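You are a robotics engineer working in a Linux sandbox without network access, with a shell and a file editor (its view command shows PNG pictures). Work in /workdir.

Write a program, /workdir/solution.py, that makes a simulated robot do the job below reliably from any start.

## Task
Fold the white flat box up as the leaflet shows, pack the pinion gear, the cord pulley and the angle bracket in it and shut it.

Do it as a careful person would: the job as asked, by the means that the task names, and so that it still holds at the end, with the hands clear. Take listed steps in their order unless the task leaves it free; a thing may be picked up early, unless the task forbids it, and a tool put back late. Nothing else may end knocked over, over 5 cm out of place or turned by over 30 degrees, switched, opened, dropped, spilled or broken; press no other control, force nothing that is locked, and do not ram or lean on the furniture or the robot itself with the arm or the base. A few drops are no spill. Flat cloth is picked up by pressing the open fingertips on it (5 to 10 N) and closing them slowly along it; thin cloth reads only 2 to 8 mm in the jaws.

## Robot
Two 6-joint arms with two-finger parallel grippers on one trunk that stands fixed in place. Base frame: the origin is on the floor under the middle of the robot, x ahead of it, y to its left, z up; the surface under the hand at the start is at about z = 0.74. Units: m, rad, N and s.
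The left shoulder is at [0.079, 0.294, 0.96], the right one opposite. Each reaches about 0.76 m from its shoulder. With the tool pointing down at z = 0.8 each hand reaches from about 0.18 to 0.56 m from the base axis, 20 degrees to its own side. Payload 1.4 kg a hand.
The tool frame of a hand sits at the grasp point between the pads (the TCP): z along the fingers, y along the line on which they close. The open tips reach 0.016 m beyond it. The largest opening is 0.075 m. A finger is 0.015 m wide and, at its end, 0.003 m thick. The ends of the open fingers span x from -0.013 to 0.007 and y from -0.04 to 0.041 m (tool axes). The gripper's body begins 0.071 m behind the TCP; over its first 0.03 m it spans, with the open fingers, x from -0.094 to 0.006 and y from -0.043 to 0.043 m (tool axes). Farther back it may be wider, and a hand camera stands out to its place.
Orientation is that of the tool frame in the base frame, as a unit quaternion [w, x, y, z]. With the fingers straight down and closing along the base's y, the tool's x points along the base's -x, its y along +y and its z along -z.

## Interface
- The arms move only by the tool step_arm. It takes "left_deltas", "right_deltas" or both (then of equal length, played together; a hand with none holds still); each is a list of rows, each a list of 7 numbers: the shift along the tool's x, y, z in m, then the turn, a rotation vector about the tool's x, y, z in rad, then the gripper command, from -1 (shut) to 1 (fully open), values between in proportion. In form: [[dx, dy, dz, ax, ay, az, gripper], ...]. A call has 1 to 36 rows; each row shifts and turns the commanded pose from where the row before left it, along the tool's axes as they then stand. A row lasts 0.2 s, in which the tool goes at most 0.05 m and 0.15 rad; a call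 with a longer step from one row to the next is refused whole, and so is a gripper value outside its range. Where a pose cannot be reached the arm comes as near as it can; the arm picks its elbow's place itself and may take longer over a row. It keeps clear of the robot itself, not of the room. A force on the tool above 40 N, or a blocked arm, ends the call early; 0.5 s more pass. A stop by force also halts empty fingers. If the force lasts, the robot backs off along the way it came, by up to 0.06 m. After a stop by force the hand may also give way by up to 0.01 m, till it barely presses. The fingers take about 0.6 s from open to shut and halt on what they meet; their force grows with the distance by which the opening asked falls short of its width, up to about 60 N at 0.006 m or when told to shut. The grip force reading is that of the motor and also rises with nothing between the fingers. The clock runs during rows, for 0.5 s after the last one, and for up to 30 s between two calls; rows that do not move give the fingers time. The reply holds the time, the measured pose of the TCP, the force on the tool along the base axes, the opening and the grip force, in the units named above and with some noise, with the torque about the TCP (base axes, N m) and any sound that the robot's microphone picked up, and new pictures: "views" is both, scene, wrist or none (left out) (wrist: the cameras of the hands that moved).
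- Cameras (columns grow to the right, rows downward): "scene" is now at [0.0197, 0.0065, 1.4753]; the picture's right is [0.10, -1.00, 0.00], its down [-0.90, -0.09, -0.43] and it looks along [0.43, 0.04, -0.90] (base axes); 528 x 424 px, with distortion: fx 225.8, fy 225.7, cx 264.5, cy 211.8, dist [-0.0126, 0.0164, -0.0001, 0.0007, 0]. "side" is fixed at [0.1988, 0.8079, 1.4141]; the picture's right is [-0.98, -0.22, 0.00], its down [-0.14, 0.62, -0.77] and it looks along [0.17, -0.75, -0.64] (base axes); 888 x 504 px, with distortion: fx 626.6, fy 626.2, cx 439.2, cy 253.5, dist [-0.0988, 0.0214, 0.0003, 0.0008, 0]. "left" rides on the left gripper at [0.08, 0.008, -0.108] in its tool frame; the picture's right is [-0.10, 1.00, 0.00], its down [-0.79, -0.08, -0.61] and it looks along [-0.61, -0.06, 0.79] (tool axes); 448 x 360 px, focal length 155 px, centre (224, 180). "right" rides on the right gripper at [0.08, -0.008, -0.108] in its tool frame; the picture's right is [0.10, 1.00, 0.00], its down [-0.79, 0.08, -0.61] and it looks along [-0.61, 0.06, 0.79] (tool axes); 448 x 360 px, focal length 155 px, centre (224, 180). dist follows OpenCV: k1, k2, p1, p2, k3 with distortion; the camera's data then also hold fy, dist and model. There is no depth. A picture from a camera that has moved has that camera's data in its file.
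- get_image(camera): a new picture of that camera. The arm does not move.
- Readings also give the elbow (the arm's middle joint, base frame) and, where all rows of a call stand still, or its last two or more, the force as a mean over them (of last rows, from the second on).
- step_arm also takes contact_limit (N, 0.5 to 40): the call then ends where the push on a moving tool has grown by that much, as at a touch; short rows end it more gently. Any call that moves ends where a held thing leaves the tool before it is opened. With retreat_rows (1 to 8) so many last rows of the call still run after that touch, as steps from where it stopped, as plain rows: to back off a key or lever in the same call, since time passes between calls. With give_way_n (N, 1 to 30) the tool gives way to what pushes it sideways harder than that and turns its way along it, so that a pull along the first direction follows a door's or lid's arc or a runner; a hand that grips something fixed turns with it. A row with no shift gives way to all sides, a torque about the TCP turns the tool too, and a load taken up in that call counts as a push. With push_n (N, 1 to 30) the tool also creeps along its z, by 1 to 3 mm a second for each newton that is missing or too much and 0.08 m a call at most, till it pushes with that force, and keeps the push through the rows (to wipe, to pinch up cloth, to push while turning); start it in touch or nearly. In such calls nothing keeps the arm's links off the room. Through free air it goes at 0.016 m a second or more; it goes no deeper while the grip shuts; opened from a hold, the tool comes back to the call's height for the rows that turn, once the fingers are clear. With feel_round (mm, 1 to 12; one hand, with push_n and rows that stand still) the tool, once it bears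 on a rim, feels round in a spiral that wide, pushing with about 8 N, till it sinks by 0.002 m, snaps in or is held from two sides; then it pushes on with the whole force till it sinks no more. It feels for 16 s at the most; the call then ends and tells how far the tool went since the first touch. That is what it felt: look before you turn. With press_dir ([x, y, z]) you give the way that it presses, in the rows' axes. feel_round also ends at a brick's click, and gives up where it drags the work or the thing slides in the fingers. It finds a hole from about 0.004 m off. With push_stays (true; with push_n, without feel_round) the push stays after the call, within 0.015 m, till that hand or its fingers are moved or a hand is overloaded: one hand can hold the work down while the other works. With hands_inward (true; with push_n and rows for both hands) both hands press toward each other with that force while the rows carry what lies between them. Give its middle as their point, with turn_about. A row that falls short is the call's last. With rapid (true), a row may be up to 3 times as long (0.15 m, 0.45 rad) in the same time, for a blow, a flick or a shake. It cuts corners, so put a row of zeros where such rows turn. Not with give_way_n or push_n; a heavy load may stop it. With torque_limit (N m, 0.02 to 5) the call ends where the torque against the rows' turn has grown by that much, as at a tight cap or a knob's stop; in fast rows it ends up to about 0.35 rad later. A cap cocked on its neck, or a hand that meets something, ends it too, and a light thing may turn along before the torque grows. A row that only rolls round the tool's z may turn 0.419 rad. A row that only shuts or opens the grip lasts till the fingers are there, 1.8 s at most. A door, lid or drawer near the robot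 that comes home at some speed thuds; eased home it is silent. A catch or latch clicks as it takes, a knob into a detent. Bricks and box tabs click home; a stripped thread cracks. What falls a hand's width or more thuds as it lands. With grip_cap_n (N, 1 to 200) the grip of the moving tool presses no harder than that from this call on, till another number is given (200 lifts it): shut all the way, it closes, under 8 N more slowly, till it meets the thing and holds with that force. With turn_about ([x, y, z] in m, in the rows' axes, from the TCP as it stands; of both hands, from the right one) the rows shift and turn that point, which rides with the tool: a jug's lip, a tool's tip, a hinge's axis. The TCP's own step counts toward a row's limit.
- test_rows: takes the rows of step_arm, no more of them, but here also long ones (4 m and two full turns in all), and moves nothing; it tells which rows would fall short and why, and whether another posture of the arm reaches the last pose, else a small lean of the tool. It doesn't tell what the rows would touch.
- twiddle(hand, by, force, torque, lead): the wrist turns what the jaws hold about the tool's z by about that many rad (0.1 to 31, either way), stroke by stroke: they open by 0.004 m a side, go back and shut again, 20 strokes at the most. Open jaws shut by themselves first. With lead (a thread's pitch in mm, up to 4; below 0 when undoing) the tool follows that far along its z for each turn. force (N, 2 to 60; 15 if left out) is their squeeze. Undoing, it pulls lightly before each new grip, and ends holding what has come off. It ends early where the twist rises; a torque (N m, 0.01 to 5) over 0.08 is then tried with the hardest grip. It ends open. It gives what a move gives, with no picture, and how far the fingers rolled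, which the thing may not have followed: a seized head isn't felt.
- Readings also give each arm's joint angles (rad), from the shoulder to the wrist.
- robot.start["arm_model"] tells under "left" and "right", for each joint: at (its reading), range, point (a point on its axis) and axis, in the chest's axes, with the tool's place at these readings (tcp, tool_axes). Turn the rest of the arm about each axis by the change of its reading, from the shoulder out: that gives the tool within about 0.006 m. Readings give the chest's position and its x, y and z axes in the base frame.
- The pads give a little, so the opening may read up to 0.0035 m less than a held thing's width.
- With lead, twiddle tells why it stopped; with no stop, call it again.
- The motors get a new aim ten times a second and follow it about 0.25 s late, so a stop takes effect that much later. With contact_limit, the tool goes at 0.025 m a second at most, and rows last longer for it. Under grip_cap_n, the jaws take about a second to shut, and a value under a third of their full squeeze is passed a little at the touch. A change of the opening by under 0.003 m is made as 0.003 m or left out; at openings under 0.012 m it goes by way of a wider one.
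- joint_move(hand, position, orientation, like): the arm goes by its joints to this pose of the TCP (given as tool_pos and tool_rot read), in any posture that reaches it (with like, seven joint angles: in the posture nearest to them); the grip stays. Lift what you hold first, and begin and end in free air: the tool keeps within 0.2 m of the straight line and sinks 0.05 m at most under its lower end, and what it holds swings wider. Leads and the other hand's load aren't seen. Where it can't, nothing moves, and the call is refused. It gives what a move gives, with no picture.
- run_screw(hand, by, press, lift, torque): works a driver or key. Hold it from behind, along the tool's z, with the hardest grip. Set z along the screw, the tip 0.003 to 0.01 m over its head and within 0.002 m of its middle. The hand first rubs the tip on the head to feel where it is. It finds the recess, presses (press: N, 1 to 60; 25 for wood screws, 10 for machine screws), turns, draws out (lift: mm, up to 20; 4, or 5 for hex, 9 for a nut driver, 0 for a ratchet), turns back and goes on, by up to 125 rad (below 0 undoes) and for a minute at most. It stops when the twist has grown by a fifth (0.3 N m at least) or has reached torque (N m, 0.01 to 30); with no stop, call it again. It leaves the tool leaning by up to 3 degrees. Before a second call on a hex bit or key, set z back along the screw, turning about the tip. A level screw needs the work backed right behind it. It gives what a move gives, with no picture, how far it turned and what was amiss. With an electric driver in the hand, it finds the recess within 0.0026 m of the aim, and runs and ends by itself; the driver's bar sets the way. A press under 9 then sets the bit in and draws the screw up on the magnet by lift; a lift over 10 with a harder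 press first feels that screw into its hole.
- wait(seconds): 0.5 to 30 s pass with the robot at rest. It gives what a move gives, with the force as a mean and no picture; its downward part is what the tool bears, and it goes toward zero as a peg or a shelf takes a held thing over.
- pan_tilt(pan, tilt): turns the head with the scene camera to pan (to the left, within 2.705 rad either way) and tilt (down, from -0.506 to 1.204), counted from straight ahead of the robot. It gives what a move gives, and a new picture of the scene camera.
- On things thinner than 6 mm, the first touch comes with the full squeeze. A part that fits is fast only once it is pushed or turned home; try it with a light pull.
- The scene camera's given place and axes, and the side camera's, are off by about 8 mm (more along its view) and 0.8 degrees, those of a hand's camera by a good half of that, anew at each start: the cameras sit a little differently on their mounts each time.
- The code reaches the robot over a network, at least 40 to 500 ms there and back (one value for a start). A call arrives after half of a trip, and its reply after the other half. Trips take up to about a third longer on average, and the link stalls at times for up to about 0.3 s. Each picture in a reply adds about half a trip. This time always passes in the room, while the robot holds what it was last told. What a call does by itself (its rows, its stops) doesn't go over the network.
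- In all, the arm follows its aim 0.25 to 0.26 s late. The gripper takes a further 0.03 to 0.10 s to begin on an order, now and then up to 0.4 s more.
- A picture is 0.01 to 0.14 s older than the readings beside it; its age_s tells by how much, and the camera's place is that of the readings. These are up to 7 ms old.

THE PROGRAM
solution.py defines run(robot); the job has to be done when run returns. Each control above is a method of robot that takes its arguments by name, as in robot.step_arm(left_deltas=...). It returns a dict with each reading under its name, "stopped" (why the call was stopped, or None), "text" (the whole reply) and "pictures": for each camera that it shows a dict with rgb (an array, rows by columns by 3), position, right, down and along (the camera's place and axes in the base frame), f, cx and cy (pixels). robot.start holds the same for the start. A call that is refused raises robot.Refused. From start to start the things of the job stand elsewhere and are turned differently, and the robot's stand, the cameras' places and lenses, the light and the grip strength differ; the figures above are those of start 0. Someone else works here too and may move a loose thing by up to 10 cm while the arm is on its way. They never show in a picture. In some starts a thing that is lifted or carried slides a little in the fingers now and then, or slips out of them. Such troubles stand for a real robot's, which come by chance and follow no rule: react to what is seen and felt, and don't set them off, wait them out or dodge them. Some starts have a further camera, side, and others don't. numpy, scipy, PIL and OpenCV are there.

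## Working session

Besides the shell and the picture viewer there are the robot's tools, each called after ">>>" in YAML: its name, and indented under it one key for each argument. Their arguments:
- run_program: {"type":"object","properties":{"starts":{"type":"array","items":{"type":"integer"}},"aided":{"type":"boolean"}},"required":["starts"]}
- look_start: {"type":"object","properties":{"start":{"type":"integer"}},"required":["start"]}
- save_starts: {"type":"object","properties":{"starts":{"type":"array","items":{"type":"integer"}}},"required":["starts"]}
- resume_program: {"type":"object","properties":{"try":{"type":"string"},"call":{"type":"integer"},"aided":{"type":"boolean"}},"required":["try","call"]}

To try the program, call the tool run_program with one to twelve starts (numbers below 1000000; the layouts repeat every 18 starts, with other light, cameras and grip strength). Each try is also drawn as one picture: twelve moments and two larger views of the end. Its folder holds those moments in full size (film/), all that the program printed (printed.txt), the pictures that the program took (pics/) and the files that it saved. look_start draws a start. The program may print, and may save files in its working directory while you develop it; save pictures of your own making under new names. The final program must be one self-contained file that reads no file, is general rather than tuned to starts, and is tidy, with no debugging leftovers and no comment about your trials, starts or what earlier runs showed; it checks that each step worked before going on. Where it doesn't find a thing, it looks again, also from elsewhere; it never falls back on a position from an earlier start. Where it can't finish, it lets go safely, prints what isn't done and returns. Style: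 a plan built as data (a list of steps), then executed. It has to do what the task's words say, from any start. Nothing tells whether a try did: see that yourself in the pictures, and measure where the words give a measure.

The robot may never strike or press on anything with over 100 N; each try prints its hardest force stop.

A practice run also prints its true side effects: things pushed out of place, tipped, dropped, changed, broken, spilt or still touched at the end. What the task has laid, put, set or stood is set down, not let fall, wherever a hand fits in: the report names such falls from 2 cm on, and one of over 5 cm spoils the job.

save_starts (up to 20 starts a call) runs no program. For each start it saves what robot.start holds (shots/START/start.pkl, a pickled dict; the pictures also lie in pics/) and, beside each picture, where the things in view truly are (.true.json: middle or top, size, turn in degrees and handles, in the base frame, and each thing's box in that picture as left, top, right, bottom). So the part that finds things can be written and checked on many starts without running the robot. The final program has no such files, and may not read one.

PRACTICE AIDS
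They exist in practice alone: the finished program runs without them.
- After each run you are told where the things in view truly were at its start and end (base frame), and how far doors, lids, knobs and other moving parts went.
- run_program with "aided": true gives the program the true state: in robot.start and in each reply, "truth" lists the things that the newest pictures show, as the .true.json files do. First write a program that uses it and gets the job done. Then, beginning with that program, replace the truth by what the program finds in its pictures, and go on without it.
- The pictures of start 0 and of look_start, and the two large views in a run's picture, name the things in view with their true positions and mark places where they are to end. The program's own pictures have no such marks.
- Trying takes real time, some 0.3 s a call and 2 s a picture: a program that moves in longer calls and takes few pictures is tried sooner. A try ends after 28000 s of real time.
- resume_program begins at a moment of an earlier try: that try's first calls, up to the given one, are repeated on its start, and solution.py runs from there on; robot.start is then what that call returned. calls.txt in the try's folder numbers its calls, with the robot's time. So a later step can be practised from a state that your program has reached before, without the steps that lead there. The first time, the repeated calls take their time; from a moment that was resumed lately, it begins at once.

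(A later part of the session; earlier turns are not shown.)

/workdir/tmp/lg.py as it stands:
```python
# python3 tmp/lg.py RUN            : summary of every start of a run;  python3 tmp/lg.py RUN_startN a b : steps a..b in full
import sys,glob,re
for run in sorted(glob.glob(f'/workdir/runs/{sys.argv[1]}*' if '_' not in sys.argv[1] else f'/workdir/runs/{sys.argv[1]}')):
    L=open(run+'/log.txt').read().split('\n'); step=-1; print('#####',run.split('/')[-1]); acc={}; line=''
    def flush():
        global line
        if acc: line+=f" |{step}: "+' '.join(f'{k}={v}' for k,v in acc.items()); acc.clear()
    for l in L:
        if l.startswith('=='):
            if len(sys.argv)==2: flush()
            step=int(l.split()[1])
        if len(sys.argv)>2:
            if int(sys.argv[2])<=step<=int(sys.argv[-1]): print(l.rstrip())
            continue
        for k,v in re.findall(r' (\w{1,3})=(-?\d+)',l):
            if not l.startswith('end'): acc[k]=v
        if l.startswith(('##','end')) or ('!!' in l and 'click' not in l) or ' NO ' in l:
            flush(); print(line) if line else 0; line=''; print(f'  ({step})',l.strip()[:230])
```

```bash
cd /workdir; for s in 19 23 33 35; do python3 tmp/lg.py 074_start$s 23 23 | grep -v "part \|see s ok\|^end\|^##" | cut -c1-170; done; cat src/c_arm.py
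```

```text
== 23 shut the lid (call 292, 716 s)
294 clasp r[0 -60 19]F[-1 0 -3]w8.8 box[368 -17]1 gear[318 -15 754] pulley[360 11 753] bracket[387 -25 754] bw=44
296 lower_lid l[-3 121 61]F[2 -4 -1]w0.0 bw=49
297 swing l[-1 52 71]F[1 -6 -2]w0.0 r[-3 -58 19]F[0 4 -3]w8.8 lbe=91 bw=91 l=20 rbe=91
298 lower_lid r[-5 -65 28]F[1 4 1]w19.6 box[366 -18]1 gear[316 -17 754] pulley[358 10 753] bracket[385 -26 754] wt=87 l=18
299 swing l[-1 30 54]F[-1 -2 -4]w0.0 r[-5 -65 26]F[0 0 0]w19.5 l=65
300 lower_lid r[-1 -83 60]w36.4
301   see r ok 83/97 d[-1 0 0] e[6 -4 -1] rbe~84/3(91)
302 tuck_flap l[0 30 51]F[0 -2 -1]w0.0 r[1 -45 52]F[0 6 -3]w36.1 box[366 -14]1 gear[316 -14 754] pulley[358 13 753] bracket[386 -23 754] lbe=89 bw=88 l=76 rbe=89 lf=100
303 tuck_flap l[-1 29 44]F[0 -5 -10]w0.0 r[1 -42 29]F[0 4 1]w36.3 bw=85 l=90 lf=105
304 tuck_flap l[0 29 42]F[0 -5 -18]w0.0 r[1 -42 29]F[0 2 1]w36.3 l=92 lf=111
305 tuck_flap l[0 22 38]F[0 -1 -17]w0.0 r[0 -86 66]w36.4 box[366 -18]1 gear[315 -19 754] pulley[357 8 753] bracket[385 -28 754] bw=88 l=95 lf=84
306 shut_lid l[0 23 38]F[0 0 -18]w0.0
308 shut_lid l[-1 45 91]w0.0 bw=86 l=97 lf=82

== 23 shut the lid (call 312, 746 s)
314 clasp r[-2 -61 18]F[0 0 -2]w8.6 box[375 -16]1 gear[325 -15 754] pulley[364 16 753] bracket[410 -21 754] bw=43
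316 lower_lid l[-3 119 65]F[1 -2 -1]w0.0 bw=50
317 swing l[0 53 70]F[1 -7 -2]w0.0 r[-1 -57 18]F[0 3 -3]w8.6 gear[325 -13 754] pulley[364 18 753] bracket[411 -19 754] lbe=91 rbe=91 bw=91 l=18
318 lower_lid r[-1 -63 31]F[1 4 1]w20.5 box[377 -17]1 gear[326 -15 754] pulley[366 16 753] bracket[412 -21 754] l=15
319 swing l[0 30 54]F[-1 -2 -4]w0.0 r[-2 -66 27]F[0 2 -1]w20.5 box[377 -19]1 gear[326 -18 754] pulley[365 14 753] bracket[412 -23 754] l=64
320 lower_lid r[1 -82 61]w36.4
321   see r ok 95/102 d[1 0 0] e[-6 -5 -1] rbe~86/3(91)
322 tuck_flap l[-1 31 50]F[0 -3 -2]w0.0 r[1 -46 52]F[0 5 -2]w36.0 lbe=89 rbe=89 bw=85 l=80 lf=99
323 tuck_flap l[-1 29 43]F[0 -4 -11]w0.0 r[2 -45 29]F[0 4 0]w36.4 l=91 lf=106
324 tuck_flap l[-1 28 42]F[0 -4 -18]w0.0 r[2 -45 28]F[0 3 0]w36.4 pulley[365 16 753] lf=110
325 tuck_flap l[-1 25 39]F[0 -2 -18]w0.0 r[0 -85 65]w36.4 pulley[365 14 753] lbe=92 rbe=92 bw=88 l=96 lf=83
326 shut_lid l[-1 25 39]F[0 -1 -19]w0.0
328 shut_lid l[-1 47 89]w0.0 lbe=89 ls=90 rbe=89

== 23 shut the lid (call 283, 646 s)
285 clasp r[-1 -60 18]F[0 0 -3]w8.8 box[380 -20]1 gear[328 -17 754] pulley[370 10 753] bracket[419 -26 754] bw=44
287 lower_lid l[-2 118 63]F[0 -1 0]w0.0 bw=51
288 swing l[-2 50 71]F[0 -5 -2]w0.0 r[-2 -56 19]F[0 3 -3]w8.8 box[380 -18]1 t1 gear[328 -15 755] pulley[370 12 754] bracket[419 -24 755] rbe=91 lbe=91 bw=91 l=24
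289 lower_lid r[-2 -62 29]F[0 3 1]w20.6 box[381 -21]1 gear[329 -18 754] pulley[371 10 753] bracket[420 -26 754] wt=88 l=20
290 swing l[-1 30 55]F[0 -2 -4]w0.0 r[-4 -64 28]F[0 0 0]w20.6 l=64
291 lower_lid r[1 -81 61]w36.4
292   see r ok 97/107 d[1 -1 0] e[-9 -1 -1]
293 tuck_flap l[-1 29 51]F[0 -2 -1]w0.0 r[1 -46 51]F[0 5 -2]w36.0 rbe=89 lbe=89 bw=87 l=75 lf=110
294 tuck_flap l[-2 27 42]F[0 -4 -9]w0.0 r[1 -44 24]F[-1 2 3]w36.0 l=91
295 tuck_flap l[-1 27 42]F[0 -4 -17]w0.0 r[1 -44 23]F[-1 1 4]w36.2 bw=86 lf=112
296 tuck_flap l[-1 23 38]F[0 -1 -17]w0.0 r[0 -85 67]w36.4 box[381 -25]1 gear[329 -22 754] pulley[371 7 753] bracket[419 -31 754] bw=88 l=96 lf=83
297 shut_lid l[0 24 38]F[0 -1 -19]w0.0
299 shut_lid l[0 43 90]w0.0 ls=90 lf=82

== 23 shut the lid (call 277, 674 s)
279 clasp r[-2 -59 17]F[0 0 -2]w8.8 box[368 -12]1 gear[317 -12 754] pulley[358 18 753] bracket[387 -21 754]
281 lower_lid l[-2 118 62]F[0 -1 0]w0.0 bw=50
282 swing l[-3 50 71]F[0 -5 -2]w0.0 r[0 -55 17]F[0 3 -2]w8.8 box[369 -9]1 t1 gear[318 -10 755] pulley[359 20 754] bracket[388 -18 755] rbe=91 bw=91 l=26 lbe=91
283 lower_lid r[1 -64 30]F[1 3 1]w18.1 box[369 -14]2 gear[318 -14 754] pulley[359 17 753] bracket[389 -22 754] l=22
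284 swing l[-2 28 55]F[0 -2 -3]w0.0 r[-1 -66 27]F[0 1 0]w21.3 gear[318 -16 754] pulley[359 15 753] bracket[389 -24 754] l=64
285 lower_lid r[2 -83 60]w36.2 box[369 -16]1
286   see r ok 73/84 d[2 0 0] e[1 -7 -1] lbe~84/3(91) rbe~84/3(90)
287 tuck_flap l[-4 30 51]F[1 -2 -1]w0.0 r[2 -46 51]F[0 6 -3]w35.7 rbe=89 bw=87 l=75 lbe=89 lf=108
288 tuck_flap l[-4 27 43]F[0 -4 -9]w0.0 r[2 -45 26]F[0 4 2]w35.9 l=87 lf=114
289 tuck_flap l[-4 26 43]F[0 -4 -17]w0.0 r[2 -45 26]F[0 3 2]w36.0
290 tuck_flap l[-3 22 38]F[0 -1 -17]w0.0 r[1 -85 64]w36.2 box[369 -20]1 gear[318 -20 754] pulley[359 11 753] bracket[389 -29 754] bw=89 ls=90 l=95 lf=85
291 shut_lid l[-2 23 38]F[0 0 -19]w0.0
293 shut_lid l[0 44 91]w0.0 bw=86 l=96 lf=83

# ---------------------------------------------------------------- the arms

OPEN = 0.075
TIP = np.array([0, 0, 0.0165])
JOINTS = [0, 1, 3, 4, 5, 6]
STIFFNESS = np.array([80, 80, 80, 10, 10, 10.0])
FRICTION = np.radians([0.27, 0.72, 0.6, 0.45, 0.52, 0.46])
SAG = np.radians([0, 0.07, 0.1, 0.8, 1.0, 0])
GIVE = 0.55 * SAG
MASSES = np.array([1.47, 0.98, 0.47, 0.4, 0.6])
MOUNT = {'left': (np.array([0.08, 0.008, -0.108]), rotation([-0.4975, -0.548, 1.6016])),
         'right': (np.array([0.08, -0.008, -0.108]), rotation([-0.5335, -0.4835, 1.4152]))}
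SQUARE = -90


def upright(face=0, lean=0, pitch=0):
    """Axes of a tool that points down, in the box frame.

    The fingers flare toward +v, turned by face; the hand's top leans along the line
    on which they close by lean, and toward the flare by pitch.
    """
    return about_z(face) @ about_y(lean) @ about_x(-pitch) @ about_z(90) @ np.diag([-1.0, 1, -1])


def pointing(along, flare):
    """Axes of a tool whose fingers point along one direction and flare toward another."""
    z = unit(np.array(along, float))
    x = -unit(flare - z * (z @ flare))
    return np.c_[x, cross(z, x), z]


def hand_pieces(opening):
    """The hand as convex pieces in the tool frame: two fingers, body, motor and camera."""
    pieces, half = [], opening / MM / 2
    for k in (-1, 1):
        sections = ((-4, 2.5, 16.5), (-24, 7, -7), (-90, 24, -45), (-94, 24, -71))
        pieces.append([p for x, thick, z in sections for p in block((x, 6), (k * half, k * (half + thick)), (z,))])
    pieces += [block((-94, 6), (-46, 46), (-101, -68)), block((-76, -12), (-32, 32), (-215, -101)),
               block((72, 98), (-19, 19), (-128, -102))]
    return [np.array(piece) * MM for piece in pieces]


def finger(offset):
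    """The spot on the line through the fingertips that lies so many mm along the tool's y."""
    return TIP + [0, offset * MM, 0]


@dataclass
class Aim:
    """Where a point of the tool is to be, with the tool's axes, its opening and the force to exert.

    spot is that point in tool axes; the force acts at lever from it. A free aim is
    reached by the joints' shortest way, any other in a straight line.
    """
    place: np.ndarray
    axes: np.ndarray
    grip: float = None
    force: np.ndarray = (0, 0, 0)
    spot: np.ndarray = field(default_factory=TIP.copy)
    lever: np.ndarray = (0, 0, 0)
    free: bool = False

    def __post_init__(self):
        for name in ('place', 'force', 'spot', 'lever'):
            setattr(self, name, np.array(getattr(self, name), float))

    def but(self, **changes):
        return replace(self, **changes)

    def moved(self, shift, **changes):
        return replace(self, place=self.place + shift, **changes)

    def eased(self, shift=0):
        return self.moved(shift, force=(0, 0, 0), free=False)

    def landing(self, height=0.008):
        """The aims that bring the tool down here slowly from a height, and only then press."""
        hover, soft = self.eased(height * UP), self.but(force=self.force * min(1, 2 / norm(self.force)))
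        return [hover, None, *(hover.toward(soft, share) for share in np.linspace(0, 1, int(height / 0.004) + 2)[1:]), self]

    @property
    def tcp(self):
        return self.place - self.axes @ self.spot

    def clearance(self, points):
        """How far the hand stays from the nearest of some points."""
        local = (points - self.tcp) @ self.axes
        facets = (ConvexHull(piece).equations for piece in hand_pieces(self.grip))
        return min((local @ planes[:, :3].T + planes[:, 3]).max(1).min(initial=1) for planes in facets)

    def closes_on(self, other):
        """Whether one finger stays put while the other closes in."""
        return self.spot[1] * other.spot[1] > 0 and 0 < other.grip < self.grip

    def toward(self, other, share):
        def mix(a, b):
            return a + (b - a) * share

        start = self
        if not np.allclose(self.spot[::2], other.spot[::2]) or self.spot[1] * other.spot[1] <= 0:
            start = self.but(place=self.tcp + self.axes @ other.spot, spot=other.spot)
        return Aim(mix(start.place, other.place),
                   self.axes @ rotation(rotation_vector(self.axes.T @ other.axes) * share),
                   mix(self.grip, other.grip) if other.grip > 0 else 0, mix(self.force, other.force),
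                   mix(start.spot, other.spot), mix(self.lever, other.lever))


class Chain:
    """An arm's six joints as the robot describes them."""

    def __init__(self, model, chest, chest_axes):
        self.zero = np.array(model['at'])[JOINTS]
        self.limits = np.array(model['range'])[JOINTS]
        self.points = np.array(model['point'])[JOINTS] @ chest_axes.T + chest
        self.axes = unit(np.array(model['axis'])[JOINTS]) @ chest_axes.T
        self.tcp = chest_axes @ model['tcp'] + chest
        self.tool = chest_axes @ squared_up(model['tool_axes'])

    def frames(self, joints):
        """Place and axes of the tool, and a point and the axis of each joint."""
        turn, shift, points, axes = np.eye(3), np.zeros(3), [], []
        for point, axis, angle in zip(self.points, self.axes, joints - self.zero):
            points.append(turn @ point + shift)
            axes.append(turn @ axis)
            turn = turn @ rotation(axis * angle)
            shift = points[-1] - turn @ point
        return turn @ self.tcp + shift, turn @ self.tool, np.array(points), np.array(axes)

    def pose(self, joints):
        return self.frames(joints)[:2]

    def jacobian(self, joints, spot=(0, 0, 0)):
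        tcp, tool, points, axes = self.frames(joints)
        return np.vstack([cross(axes, tcp + tool @ spot - points).T, axes.T])

    def reach(self, tcp, tool, joints):
        """Joint angles for a pose, searched from the given ones, and whether they were found."""
        for _ in range(40):
            place, turn, points, axes = self.frames(joints)
            error = np.r_[tcp - place, 0.2 * rotation_vector(tool @ turn.T)]
            if norm(error) < 1e-5:
                break
            rates = np.vstack([cross(axes, place - points).T, 0.2 * axes.T])
            step = np.linalg.solve(rates.T @ rates + 1e-5 * np.eye(6), rates.T @ error)
            joints = joints + step * min(1, 0.4 / abs(step).max())
        return joints, norm(error) < 1e-3

    def weight(self, joints):
        """The torques that the arm's own weight puts on its joints."""
        tcp, tool, points, axes = self.frames(joints)
        middles = np.vstack([(points[1:4] + points[2:5]) / 2, points[5], tcp + tool @ [-0.044, 0, -0.08]])
        levers = np.array([MASSES[max(j - 1, 0):] @ (middles[max(j - 1, 0):] - points[j]) for j in range(6)])
        return dot(axes, cross(levers, -9.81 * UP))


class Arm:
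    """One soft arm: where its tool truly is, and the commands that bring it to an aim.

    errors holds the joints' offsets, the shift and turn of the camera's mount and the
    joints' extra sag under weight; the tracker estimates them.
    """

    def __init__(self, hand, reply):
        self.hand = hand
        self.chain = Chain(reply['arm_model'][hand], np.array(reply['chest position']), squared_up(reply['chest axes']))
        self.errors = np.zeros(18)
        self.read(reply)
        self.restart(OPEN)

    def read(self, reply):
        joints = np.array(reply[f'{self.hand}_joint angles'])[JOINTS]
        rates = self.chain.jacobian(joints)[:3]
        miss = np.array(reply[f'{self.hand}_tool_pos']) - self.chain.pose(joints)[0]
        self.joints = joints + rates.T @ np.linalg.solve(rates @ rates.T + 0.03 * np.eye(3), miss)
        self.width = reply[f'{self.hand}_grip_width']

    def restart(self, grip):
        """Takes the present reading as the command."""
        self.wanted = self.sent = self.joints
        self.command = self.chain.pose(self.joints)
        self.heading = np.zeros(6)
        tcp, axes = self.chain.pose(self.joints + self.slack(self.joints))
        self.aim = Aim(tcp + axes @ TIP, axes, grip)

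    def slack(self, joints):
        return self.errors[:6] + (SAG + self.errors[12:]) * self.chain.weight(joints)

    def load(self):
        """The joint torques beyond friction."""
        lag = self.sent - self.joints
        return STIFFNESS * (lag - np.clip(lag, -FRICTION, FRICTION))

    def true_joints(self):
        return self.joints + self.slack(self.joints) - GIVE * self.load()

    def true_place(self):
        tcp, axes = self.chain.pose(self.true_joints())
        return tcp + axes @ self.aim.spot

    def rates(self, spot):
        """How a point of the tool shifts and turns with each of the errors."""
        joints = self.chain.jacobian(self.true_joints(), spot)
        return np.c_[joints, np.zeros((6, 6)), joints * self.chain.weight(self.joints)]

    def camera(self, lens):
        """The hand's camera, and how it shifts and turns with each of the errors."""
        tcp, axes = self.chain.pose(self.true_joints())
        spot, turn = MOUNT[self.hand]
        spot = spot + self.errors[6:9]
        rates = self.rates(spot)
        rates[:3, 6:9] = rates[3:, 9:12] = axes
        return Camera(lens, tcp + axes @ spot, axes @ rotation(self.errors[9:12]) @ turn), rates

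    def solve(self, aim, seed=None):
        """Joint angles for an aim, and how far they stay from the limits (-1: out of reach)."""
        chain = self.chain
        if seed is None:
            dx, dy, _ = aim.tcp - chain.points[0]
            seed = np.array([math.atan2(dy, dx) * np.sign(chain.axes[0, 2]), 0.6, 1.3, 1.0, 1.57, 0])
            _, tool, _, axes = chain.frames(seed)
            seed[5] = np.clip(np.sign(axes[5] @ tool[:, 2]) * rotation_vector(tool.T @ aim.axes)[2], -2, 2)
        joints, found = chain.reach(aim.tcp, aim.axes, seed + self.slack(seed))
        joints = joints - self.slack(joints - self.errors[:6])
        return joints, min(*(joints - chain.limits[:, 0]), *(chain.limits[:, 1] - joints)) if found else -1

    def reachable(self, aims):
        """The aims up to the first one that is out of reach."""
        joints = self.wanted
        for i, aim in enumerate(aims):
            joints, margin = self.solve(aim, joints)
            if margin < 0.05:
                return aims[:i]
        return aims

    def row(self, joints, aim):
        """The next row of step_arm: leads the joints by their friction and by the force asked."""
        moment = cross(aim.axes @ aim.spot + aim.lever, aim.force)
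        torques = self.chain.jacobian(joints).T @ np.r_[aim.force, moment]
        joints = joints + GIVE * torques
        grip = self.aim.grip if self.aim.closes_on(aim) else aim.grip
        self.heading = np.clip(self.heading + (joints - self.wanted) / math.radians(0.08), -1, 1)
        self.aim, self.wanted = aim, joints
        self.sent = joints + self.heading * FRICTION + torques / STIFFNESS
        (tcp, axes), (last_tcp, last_axes) = self.chain.pose(self.sent), self.command
        shift, turn = last_axes.T @ (tcp - last_tcp), rotation_vector(last_axes.T @ axes)
        share = min(1, 0.049 / (norm(shift) + 1e-9), 0.147 / (norm(turn) + 1e-9))
        self.command = last_tcp + last_axes @ shift * share, last_axes @ rotation(turn * share)
        return np.r_[shift * share, turn * share, np.clip(2 * grip / OPEN - 1, -1, 1)].tolist()


class Rig:
    """Moves both arms through lists of aims."""

    def __init__(self, robot):
        self.robot = robot
        self.arms = {hand: Arm(hand, robot.start) for hand in HANDS}
        self.clicks = 0

    def call(self, control, **arguments):
        reply = getattr(self.robot, control)(**arguments)
        self.clicks += sum(line.count('click') for line in reply['text'].splitlines() if line.startswith('heard'))
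        for hand, arm in self.arms.items():
            if f'{hand}_joint angles' in reply:
                arm.read(reply)
        return reply

    def wait(self, seconds):
        self.call('wait', seconds=seconds)

    def solved(self, hand, aim, seed):
        joints, margin = self.arms[hand].solve(aim, seed)
        if margin < 0.04:
            raise Trouble(f'the {hand} hand cannot reach {np.round(aim.place, 3)}')
        return joints

    def rows_needed(self, hand, joints, start, goal, speed, turn):
        if goal.free:
            way = np.linspace(joints, self.solved(hand, goal, None), 7)
            poses = [self.arms[hand].chain.pose(q) for q in way]
            return max(6 * max(norm(p - q) / 0.04, norm(rotation_vector(a.T @ b)) / 0.125)
                       for (p, a), (q, b) in zip(poses, poses[1:]))
        length, angle = norm(goal.tcp - start.tcp), norm(rotation_vector(start.axes.T @ goal.axes))
        push = norm((goal.force - start.force) * [1, 1, 0.4])
        return max(length / speed, angle / turn, push / 1.5, (length + 0.005 * push) / 0.04,
                   (angle + 0.02 * push) / 0.135, (start.grip - goal.grip) / 0.004 * start.closes_on(goal))

    def path(self, ways, speed, turn):
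        """For each row, the number of the aim that it leads to and each hand's joint angles and aim."""
        rows = [(0, {hand: (self.arms[hand].wanted, self.arms[hand].aim) for hand in ways})]
        for i in range(max(map(len, ways.values()))):
            starts, goals = rows[-1][1], {}
            for hand, way in ways.items():
                start = starts[hand][1]
                goal = way[i] if i < len(way) and way[i] else start.but(free=False)
                goals[hand] = goal.but(grip=start.grip) if goal.grip is None else goal
            count = math.ceil(max(1, *(self.rows_needed(hand, *starts[hand], goal, speed, turn) - 1e-6
                                       for hand, goal in goals.items())))
            ends = {hand: self.solved(hand, goal, None) for hand, goal in goals.items() if goal.free}
            for share in np.arange(1, count + 1) / count:
                row = {}
                for hand, (joints, start) in starts.items():
                    aim = start.toward(goals[hand], share)
                    if hand in ends:
                        row[hand] = joints + (ends[hand] - joints) * share, aim
                    else:
                        row[hand] = self.solved(hand, aim, rows[-1][1][hand][0]), aim
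                rows.append((i, row))
        return rows[1:]

    def move(self, ways, speed=0.025, turn=0.075, rest=1, cap=None):
        """Plays an aim, or a list of aims, for each hand; the hands reach their aims together.

        None holds still for a row. speed and turn are per row, rest is the number of still
        rows at the end, and cap limits the grip.
        """
        ways = {hand: way if isinstance(way, list) else [way] for hand, way in ways.items()}
        for _ in range(5):
            rows = self.path(ways, speed, turn)
            ways = self.play(ways, rows + rows[-1:] * rest, cap)
            if not ways:
                return
        raise Trouble('the arms were stopped again and again')

    def play(self, ways, rows, cap):
        """Sends rows; returns what is left of the ways if they end early for a harmless reason.

        That is card slipping from the jaws, or a jolt where a hand was meant to press; it then presses less.
        """
        for first in range(0, len(rows), 36):
            part = rows[first:first + 36]
            arguments = {f'{hand}_deltas': [self.arms[hand].row(*row[hand]) for _, row in part] for hand in ways}
            try:
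                reply = self.call('step_arm', **arguments, **({'grip_cap_n': cap} if cap else {}))
            except self.robot.Refused as refusal:
                self.anchor({hand: self.arms[hand].width for hand in ways})
                raise Trouble(f'a move was refused: {refusal}')
            if reply['stopped']:
                number = re.search(r'stopped in row (\d+)', reply['text'])
                index, row = part[min(int(number[1]), len(part)) - 1 if number else 0]
                aims = {hand: row[hand][1] if hand in row else arm.aim for hand, arm in self.arms.items()}
                self.anchor({hand: aim.grip for hand, aim in aims.items()})
                left = {hand: [aim] + ways.get(hand, [])[index:] for hand, aim in aims.items()
                        if hand in ways or aim.force.any()}
                if 'left the tool' not in reply['text']:
                    hand = 'left' if '(left hand)' in reply['text'] else 'right'
                    if not aims[hand].force.any() or norm(self.arms[hand].aim.tcp - aims[hand].tcp) > 0.018:
                        raise Trouble(f"an arm was {reply['stopped']}")
                    left[hand] = [aim and aim.but(force=0.9 * aim.force) for aim in left[hand]]
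                return left
            if 'out of reach' in reply['text']:
                self.anchor({hand: self.arms[hand].aim.grip for hand in ways})
                raise Trouble('an arm fell short of its aim')
        return None

    def anchor(self, grips):
        """Sets the robot's command to where the arms are, after rows that it did not follow."""
        for hand, grip in grips.items():
            arm = self.arms[hand]
            arm.restart(grip)
            tcp, axes = arm.command
            with contextlib.suppress(self.robot.Refused):
                self.call('joint_move', hand=hand, position=tcp.tolist(), like=np.insert(arm.sent, 2, 0).tolist(),
                          orientation=np.roll(Rotation.from_matrix(axes).as_quat(), 1).tolist())

    def shut_jaws(self, hand, cap):
        arm = self.arms[hand]
        arm.aim = arm.aim.but(grip=0)
        self.call('step_arm', grip_cap_n=cap, **{f'{hand}_deltas': [[0.0] * 6 + [-1.0]] * 2})
        return arm.width
```

```bash
cd /workdir; python3 tmp/lg.py 074_start28 0 1 | cut -c1-170 | head -24; python3 tmp/lg.py 074_start27 7 10 | cut -c1-170; cat tmp/refit.py
```

```text
##### 074_start28
== 0 find the flat box (call 0, 0 s)
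  3   see l ok 77/81 d[-4 10 -1] e[13 3 2] box[445 -141]-3 gear[307 138 751] pulley[304 -295 750] bracket[470 -345 751]
== 1 learn the arms' errors (call 3, 3 s)
  5   see l ok 141/156 d[-20 -3 -3] e[-5 0 -1]
  7   see l ok 116/130 d[1 1 1] e[-5 2 -1]
  9   see l ok 122/142 d[-2 1 0] e[-6 3 0]
 11   see r ok 146/151 d[3 1 0] e[-3 4 0]
 13   see r ok 151/154 d[3 3 0] e[0 6 0]
 15   see r ok 105/109 d[1 0 0] e[1 7 1]
 17   see s NO 17/84 d[0 0 0] e[1 7 1]
## Could not learn the arms' errors: the pictures of the blank do not agree
 18 withdraw r[-160 -161 193]w75.0
 19 withdraw l[-161 416 189]w75.0
 20   see s NO 17/84 d[0 0 0] e[13 3 2]
 22   see l ok 83/86 d[-3 4 -1] e[14 1 2]
 22   see l ok 70/87 d[-5 7 -15] e[20 4 6]
 24   see l ok 138/155 d[-16 0 -2] e[-1 2 -1]
 26   see l ok 115/127 d[0 1 0] e[-1 3 0]
 28   see l ok 124/142 d[-2 1 0] e[-3 4 0]
 30   see r ok 146/151 d[2 0 0] e[-1 4 0]
 32   see r ok 151/154 d[2 2 0] e[1 6 1]
 34   see r ok 104/107 d[1 0 0] e[1 6 1]
 36   see s NO 19/84 d[0 0 0] e[1 6 1]
##### 074_start27
== 7 stand the right side up (call 56, 87 s)
 57 bite r[75 -31 38]w62.1
 58   see r ok 144/146 d[-1 0 0] e[2 -3 -1]
 59 bite r[77 -32 4]F[-1 0 -23]w61.7
      dz r -0.7
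 60 bite r[76 -32 4]F[0 0 -23]w47.0 box[363 -2]-93
 61 bite r[70 -31 -4]F[0 1 -18]w8.8 rs=17
 62 bite r[74 -31 33]w57.6
 63   see r ok 106/117 d[1 -3 0] e[3 -5 -1] rs~17/4(17)
 64 stand_side r[135 -2 4]w27.5
 65 hold l[-20 -2 74]w0.0
 66   see l ok 64/92 d[-1 0 0] e[2 -5 -1]
 67 hold l[-19 -3 7]F[1 0 -23]w0.0
      dz l -3.5
 68   see r ok 79/90 d[2 0 0] e[4 -5 -1]
 69 stand_side l[-18 -5 4]F[3 0 -22]w0.0 r[63 -4 21]F[-4 0 -16]w27.2 rs=142 rfe=-14 rbe=-14
 71 stand_side l[-18 -5 5]F[1 -1 -23]w0.0 r[96 0 67]w27.5 rs=87
 72   see r ok 63/81 d[0 0 0] e[4 -4 -1] rs~86/1(87) rbe~-10/10(-13) rfe~-13/1(-13)
== 8 stand the left side up (call 73, 134 s)
 74 bite l[-72 -33 39]w61.4 box[363 3]-93
 75   see l ok 97/114 d[-2 4 0] e[3 -5 -1] rbe~-10/10(-13)
 76 bite l[-76 -33 4]F[0 1 -20]w61.0
      dz l -0.9
 77 bite l[-76 -34 3]F[0 0 -22]w48.6 box[363 5]-93
 78 bite l[-67 -32 -6]F[0 1 -18]w3.1 box[364 3]-93 ls=18
 79 bite l[-76 -32 32]w58.5
 80   see l ok 79/109 d[2 2 0] e[4 -3 -1] ls~11/6(18) rbe~-13/4(-13)
 81 bite l[-56 -31 38]w75.1
 82   see l ok 91/107 d[1 -1 0] e[5 -3 -1]
 83 bite l[-58 -33 4]F[0 0 -23]w74.9
      dz l -0.6
 84 bite l[-56 -34 3]F[0 0 -23]w63.5
 85 bite l[-60 -33 -2]F[1 0 -19]w38.5 box[366 -4]-92 ls=63
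 86 bite l[-56 -30 34]w74.7 box[367 -8]-92 ls=34
 87   see l ok 62/91 d[1 -10 1] e[3 -2 -1] ls~-11/2(34)
 88 bite l[-74 -30 39]w60.7
 89   see l ok 96/132 d[1 -11 0] e[4 -13 -1] ls~-12/2(34)
 90 bite l[-77 -28 4]F[1 0 -24]w60.5
      dz l -1.2
 91 bite l[-75 -29 3]F[1 0 -22]w44.1 ls=40
 92 bite l[-68 -29 -3]F[0 0 -18]w16.7 ls=115
 93 bite l[-74 -32 34]w57.1 ls=58
 94   see l ok 74/98 d[0 9 0] e[4 -4 -2] ls~59/1(58)
 95 stand_side l[-121 0 24]w28.1
 96 hold r[18 -1 75]w0.0
 97   see r ok 100/110 d[-2 1 0] e[2 -3 -1]
 98 hold r[17 -4 5]F[-1 0 -22]w0.0
      dz r -2.4
 99   see l NO 16/47 d[0 0 0] e[2 -3 -1]
100   see s ok 52/56 d[1 -1 0] e[3 -4 -1]
101 stand_side l[-59 1 23]F[4 0 -15]w27.7 r[16 -5 4]F[-2 0 -22]w0.0 lfe=-18 ls=143 lbe=-18
103 stand_side l[-94 -1 68]w28.1 r[17 -5 4]F[-1 -1 -23]w0.0 lfe=-34 ls=93 lbe=-34
104   see l ok 33/59 d[1 1 0] e[5 -3 -1] ls~93/1(93) lbe~-10/10(-34) lfe~-1/1(-34)
== 9 turn the right ears in (call 105, 200 s)
106 take_side r[87 10 61]w31.7 box[365 -13]-91
107   see r ok 91/98 d[-2 -6 0] e[5 -4 -1] lbe~-34/2(-34)
108 take_side r[87 12 20]w31.7
109 take_side r[87 12 19]w2.0 box[364 -11]-90 rs=91
110 carry r[70 5 20]w2.0 box[356 3]-89
111 carry r[85 15 64]F[0 -1 5]w25.0 rs=87
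112   see r ok 93/104 d[5 1 0] e[7 -2 -1]
113 hold l[-55 143 82]w0.0
114   see l ok 56/67 d[-2 -4 0] e[5 -6 -1]
115 hold l[-57 137 3]F[1 1 -12]w0.0
      dz l -0.1
116 fold_ear r[97 86 64]w31.0
117   see r ok 79/110 d[1 0 0] e[5 -6 -1]
118 fold_ear r[94 84 19]w31.0
119 fold_ear r[95 85 17]w2.0 rs=78 rbe=-12
120 fold_ear r[74 39 22]w2.0 rs=80 rbe=144
122 fold_ear r[59 57 63]w22.0 rs=87 rbe=86
123   see r ok 139/165 d[-1 2 0] e[4 -3 -1] rbe~83/2(86)
124 fold_ear r[96 -87 64]w43.0
125   see r ok 85/103 d[-2 0 0] e[2 -2 -1]
126 fold_ear r[96 -89 17]w43.0
127 fold_ear r[79 -82 22]w2.0 box[357 1]-89 rs=79 rfe=28
128 fold_ear r[77 -34 21]w2.0 rfe=149 bw=-4 l=3
130 fold_ear r[61 -60 64]F[0 0 5]w22.0 rs=87 rfe=89 bw=-0 l=0
131   see r ok 130/137 d[-1 -1 -1] e[2 -3 -1] rfe~93/2(89)
== 10 turn the left ears in (call 132, 271 s)
133 hold r[56 140 75]w0.0 box[355 2]-89
134   see r ok 105/115 d[1 1 0] e[4 -2 -1]
135 hold r[57 137 2]F[-1 0 -12]w0.0
      dz r 0.5
136 fold_ear l[-99 84 66]w30.1
137   see l ok 72/82 d[-1 -3 0] e[3 -4 -1] lfe~-1/1(-34)
138 fold_ear l[-102 81 19]w30.1
139 fold_ear l[-105 82 17]w2.2 ls=80 bw=-2
140 fold_ear l[-75 41 22]w2.0 lbe=145
142 fold_ear l[-59 58 63]w22.0 ls=90 lbe=86
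143   see l ok 102/130 d[2 0 0] e[5 -4 -1] lbe~83/2(86) lfe~-1/1(-34)
144 fold_ear l[-87 -88 66]w38.5
145   see l NO 20/47 d[0 0 0] e[5 -4 -1] lfe~-1/1(-34)
146   see s ok 60/61 d[-1 1 0] e[4 -3 -1] lfe~-1/1(-34)
147 fold_ear l[-90 -90 29]F[4 1 -15]w38.5 lfe=-29 ls=78
148 fold_ear l[-83 -89 20]w0.0 lfe=-24 ls=76 bw=0
## Could not turn the left ears in: the left hand does not have the left front ear
149 withdraw l[-90 -75 67]w75.1 lfe=-29
150 withdraw r[77 141 37]w75.1 box[358 -9]-90 ls=78
153   see s ok 99/99 d[4 -10 -1] e[4 -3 -1] lbe~91/33(86) lfe~-30/2(-29) rs~93/1(87)
154 take_side r[86 14 61]w32.2
155   see r ok 61/70 d[1 -1 0] e[6 -4 0] lbe~88/2(86) rs~93/2(87)
156 take_side r[86 14 20]w32.2
157 take_side r[87 15 19]w2.0 rs=91
158 carry r[73 10 20]w2.0 box[354 3]-89
159 carry r[86 16 65]F[0 -1 5]w25.0 rs=87
160   see r ok 61/67 d[2 -1 0] e[6 -5 -1] rs~93/2(87)
161 hold r[56 140 75]w0.0
162   see r ok 100/111 d[0 0 0] e[6 -5 -1]
163 hold r[57 137 3]F[0 0 -11]w0.0
      dz r 0.3
164 fold_ear l[-104 -84 61]w48.4
165   see l NO 9/43 d[0 0 0] e[6 -4 -1]
166   see s ok 66/71 d[-2 1 0] e[4 -3 -1]
167 fold_ear l[-104 -86 14]w48.4
168 fold_ear l[-79 -83 20]w2.7 box[357 11]-92 lfe=33 ls=80
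169 fold_ear l[-71 -25 22]w3.1 box[352 4]-89 t1 lfe=149 ls=77 bw=-2 l=2
171 fold_ear l[-59 -61 65]w21.8 lfe=89 ls=87
172   see l ok 84/89 d[-2 0 0] e[4 -4 -1] lfe~93/2(89)
# python3 tmp/refit.py RUN N...  : refits saved looks with the present src, draws prior (blue) and fit (green found / red missed)
import sys,glob,json,pickle,os
exec(''.join(open(f).read() for f in sorted(glob.glob('/workdir/src/[a-j]_*.py'))))
np.set_printoptions(precision=1,suppress=True,linewidth=200)
_src=open('/workdir/src/z_dev.py').read()
class D: pass
exec(_src[_src.index('def thawed'):_src.index('_follow =')])
_cache={}
def load(run,n):
    run=run if os.path.isdir(run) else glob.glob(f'/workdir/runs/{run}*')[0]; d=pickle.load(open(f'{run}/{n:03d}.look','rb')); job=thawed(None,d); cam=d['cam']
    if run not in _cache:
        looks=sorted(glob.glob(f'{run}/*.look')); _cache[run]={}
        for c in ('scene',*HANDS): _cache[run][c]=[(f,json.load(open(f))) for f in sorted(glob.glob(f'{run}/pics/*_{c}.json'))]
    c=[(norm(np.array(j['position'])-d['picture']['position'])+abs(j.get('age_s',0)-d['picture'].get('age_s',0)),abs(int(os.path.basename(f)[:3])-n*1.2),f) for f,j in _cache[run][cam]]
    f=min(c)[2]; pic=dict(d['picture'],rgb=cv2.imread(f[:-4]+'png')[:,:,::-1].copy())
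    return job,d,pic,View(pic['rgb'],job.eye.camera(cam,pic)[0],job)
def miss(job,d):
    b=d['T'].get('white flat box'); return (job.eye.pose-[*b['centre'][:2],b['yaw']])*[1e3,1e3,1] if b else job.eye.pose*[1e3,1e3,1]
if __name__=='__main__':
    ims=[]; K=2
    for n in map(int,sys.argv[2:]):
        job,d,pic,view=load(sys.argv[1],n); eye=job.eye; im=cv2.resize(pic['rgb'],None,fx=K,fy=K,interpolation=cv2.INTER_CUBIC); m0=miss(job,d)
        for p in view.camera.project(visible_edges(eye.shape(),view.camera,view)[0]): cv2.circle(im,tuple(np.int32(p*K)),1,(0,0,255),-1)
        sd=np.sqrt(np.diag(eye.doubt))[eye.POSE]*[1e3,1e3,1]
        ok=eye.follow(d['cam'],view,pic,needed=0); pts,_,dirs,_,border,_,_,_=visible_edges(eye.shape(),view.camera,view); px=view.camera.project(pts)
        off=edge_offsets(view,px+eye.state[-1]*border[:,None]*dirs,dirs,border,np.full(len(px),1.5))
        for p,o,b in zip(px,off,border): cv2.circle(im,tuple(np.int32(p*K)),2 if b else 1,(0,200,0) if np.isfinite(o) else (255,0,0),-1)
        print(n,d['cam'],'wood %.2f'%view.wood,'sd',sd,m0,'->',miss(job,d),np.round(eye.agreement),{h:(round(eye.angle(h)),round(eye.spread(h)),round(d['T'][h]['now']) if h in d['T'] else None) for h in HINGES if h in d['T'] and abs(eye.angle(h)-d['T'][h]['now'])>4})
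        ims.append(cv2.resize(im,(896,720)))
    while len(ims)>1 and len(ims)%2: ims.append(ims[0]*0)
    cv2.imwrite('/workdir/tmp/a.png',(ims[0] if len(ims)==1 else np.vstack([np.hstack(ims[i:i+2]) for i in range(0,len(ims),2)]))[:,:,::-1])
```

```bash
cd /workdir; sed -n 1,150p src/h_tray.py
```

```text
# ---------------------------------------------------------------- folding the sides and ears

def bite(job, hand):
    """Starts a side's crease: one fingertip presses the base while the other pad lifts the side's edge."""
    def aim(lean, grip, span, push, height=CARD):
        return job.at((u, -30, height), upright(0, lean), grip, -push * UP, finger(span / 2), SIGN[hand])

    side = f'{hand} side'
    flat = job.eye.angle(side) < 6
    u = 74 if flat else 55
    gap = 86.5 + 37.5 * cos(job.eye.angle(side)) - u
    wide, lean = min(75, gap + 11), math.degrees(CARD / gap) + 0.7 if flat else 0
    job.away(OTHER[hand])
    job.move({hand: job.over(hand, aim(lean, wide, wide, 0), 0.04)})
    job.look(hand)
    job.move({hand: aim(lean, wide, wide, 20).landing()})
    job.eye.feel(hand, CARD * MM)
    job.eye.expect({side: 18}, 14)
    job.move({hand: aim(lean, 0, gap, 20)}, cap=18, rest=3)
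    job.move({hand: aim(-33, 0, gap - 6, 20)}, turn=0.12 if flat else 0.055, rest=0)
    wide = min(75, gap + 8)
    job.move({hand: [aim(-33, wide, wide, 8), aim(-15, wide, wide, 0, 35)]}, cap=200, turn=0.12)
    job.look(hand, 0.006)


def stand_side(job, hand):
    """Pushes a side well past upright with a fingertip and holds it there, so that it springs back upright."""
    def arc(angle, push, gap=0, down=0):
        out, across = np.array([cos(angle), 0, sin(angle)]), np.array([-sin(angle), 0, cos(angle)])
        slope = max(angle, 38)
        place = [86.5 + gap, 0, HALF_CARD] + 37.5 * out - 1.5 * across - 9 * np.array([cos(slope), 0, sin(slope)])
        return job.at(place, upright(0, 90 - min(slope, 64)), 28, push * across - down * UP, finger(-14), SIGN[hand])

    side, other = f'{hand} side', OTHER[hand]
    if job.stands(side, 82):
        return
    bring(job, FACING, 0.03, 8)
    for _ in range(5):
        if not job.stands(side, 14):
            bite(job, hand)
    job.check(side, 14)
    first = job.eye.angle(side)
    job.move({hand: job.over(hand, arc(first, 0, 18), 0.04) + [arc(first, 0, 18)]})
    held = hold(job, other, (18, 0), upright(10, 38), 20, SIGN[other])
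    job.look(hand)
    job.eye.expect({side: 86, f'{hand} back ear': -10, f'{hand} front ear': -10}, 10)
    way = [arc(first, 0, 2), arc(first + 8, 2.5), arc(max(first + 15, 42), 4.6)]
    way += [arc(angle, 5.5) for angle in (60, 78, 95, 112, 130) if angle > first + 15]
    way += [arc(141, 6), arc(143, 6, down=8)]
    job.move({hand: way, other: braced(held, way, 0.45)}, speed=0.012)
    job.wait(12)
    way = [arc(135, 4), arc(115, 1), arc(90, 0), arc(76, 0)]
    job.move({hand: way + [way[-1].moved(0.04 * UP)], other: braced(held, way, 0.45)})
    job.look(hand)
    job.away()
    job.check(side, 78)


def fold_ear(job, hand, end):
    """Pinches an ear, rolls it well past square and lets it go at a right angle to its side."""
    def aim(angle, grip=0, side=80, u=104.5):
        angles = {'right side': side, f'right {end} ear': angle}
        return job.on(f'right {end} ear', angles, (u, toward * 86.5, 0), axes, grip, side=SIGN[hand])

    def astride(lead, height=0.0):
        """The open jaws round the ear, already turned ahead by lead where the wrist needs that."""
        angle, side = job.eye.angle(ear), job.eye.angle(f'{hand} side')
        return aim(angle, 30 + 0.3 * lead, side).moved(height * UP, axes=aim(angle + lead, 0, min(side, 79)).axes)

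    ear, toward = f'{hand} {end} ear', 1 if end == 'back' else -1
    axes = pointing((-cos(12), toward * sin(12), 0), (0, toward, 0))
    lead = next((lead for lead in range(0, 60, 2) if job.arms[hand].solve(astride(lead, 0.046))[1] > 0.08), 60)
    job.move({hand: [job.rise(hand), astride(lead, 0.046).but(free=True)]})
    job.look(hand)
    first = job.eye.angle(ear) + lead
    job.move({hand: astride(lead)})
    job.move({hand: [astride(lead).but(grip=0.012), aim(first, 0, min(job.eye.angle(f'{hand} side'), 79)), None]}, rest=2)
    job.check_grip(hand, ear)
    job.eye.expect({ear: 86}, 10)
    job.eye.expect({f'{hand} side': 87}, 5)
    way = job.arms[hand].reachable([aim(angle) for angle in (*np.linspace(first, 120, 5)[1:], *range(122, 152, 2))])
    job.move({hand: way[:4] + way[-1:]}, turn=0.135, rest=2)
    job.wait(10)
    job.move({hand: [aim(120), aim(103, 0, 86), aim(90, 0, 91), aim(90, 22, 91), None, aim(90, 22, 91, 150)]}, turn=0.13)
    job.look(hand, 0.005)
    job.check(ear, 77)


def fold_ears(job, hand):
    other = OTHER[hand]
    bring(job, FACING, 0.008, 3)
    hold(job, other, (55, 140), upright(10, 35), 10, SIGN[other])
    for end in ('back', 'front'):
        if not job.stands(f'{hand} {end} ear', 80):
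            fold_ear(job, hand, end)
    job.away()


# ---------------------------------------------------------------- rolling the front
#
# The box lies sideways, its front to the robot's right. The right hand works on the front,
# its fingers closing along v: the near one is outside the box, the far one toward the lid.

def outward(angle):
    """The way that a front panel points when it is folded up by an angle."""
    return np.array([0, -cos(angle), sin(angle)])


def inward(angle):
    """The way that such a panel is pushed to fold it farther."""
    return np.array([0, sin(angle), cos(angle)])


def near_finger(job, place, lean, grip, force=(0, 0, 0)):
    return job.at(place, upright(-90, lean), grip, force, finger(-grip / 2))


def sweep(job, held, aim, stages, share):
    """Pushes a panel round its crease, learning stage by stage how stiff that is; returns the stiffness."""
    stiffness = 1
    for stage in stages:
        way = [aim(angle, stiffness * push) for angle, push in stage]
        job.move({'right': way, 'left': braced(held, way, share)}, speed=0.012)
        lag = (way[-1].place - job.arms['right'].true_place()) @ unit(way[-1].force)
        stiffness *= 1 + np.clip(150 * lag / stage[-1][1], -0.18, 0.18)
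    return stiffness


def get_under_front(job):
    """Tips the box up by its left side and lowers the front's edge onto the right hand's near finger."""
    def low(v, height=4):
        return near_finger(job, (-48, v, height), 52, 42)

    def side(tilt, *more):
        return job.tipped(side_pinch(job, 'left', -25, *more), 244, -tilt)

    job.move({'right': job.over('right', low(-156)) + [low(-156, 12)]})
    take_side(job, 'left', -25)
    job.move({'left': side(3.6), 'right': low(-156)})
    job.move({'right': low(-123)}, speed=0.015)
    job.move({'left': [side(1.8), side(1.8, 25), None, side(1.8, 25, 160)]})


def strip_pinch(job, wall, top, grip=0, push=0, v=-121):
    """The jaws astride the inner wall, for angles of the front wall and of the crease at its top."""
    return job.on('inner wall', {'front wall': wall, 'wall top': top}, (-48, v, 0),
                  pointing((0, 1, 0), (1, 0, 0)), grip, push * inward(wall))


def strip_angle(job):
```

```bash
cd /workdir; python3 tmp/refit.py 074_start28 17 && cp tmp/a.png tmp/b.png; python3 tmp/refit.py 074_start27 87 104 145 298; python3 -c "
import cv2; a=cv2.imread('tmp/a.png'); cv2.imwrite('tmp/a.png',cv2.resize(a,None,fx=.75,fy=.75,interpolation=cv2.INTER_AREA))"
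```

```text
17 scene wood 0.69 sd [1.7 1.8 0.3] [1.1 6.7 0.6] -> [0.9 6.4 0.6] [17. 84.] {}
87 left wood 0.45 sd [6.2 6.3 2.4] [ 2.1  7.7 -2. ] -> [ 3.2 -1.8 -0.7] [62. 91.] {'left side': (-11, 2, 34)}
104 left wood 0.49 sd [3.3 3.4 1.2] [ 3.1 -4.3 -1.5] -> [ 4.5 -3.4 -1. ] [33. 59.] {'left back ear': (-10, 10, -34), 'left front ear': (-1, 1, -34)}
145 left wood 0.58 sd [3.4 3.4 1.2] [ 5.3 -3.9 -1.2] -> [ 4.3 -3.7 -0.8] [20. 47.] {'left front ear': (-1, 1, -34)}
298 left wood 0.51 sd [3.6 3.7 1.3] [ 1.6 -6.2 -0.8] -> [ 1.6 -6.2 -0.8] [ 8. 37.] {}
```

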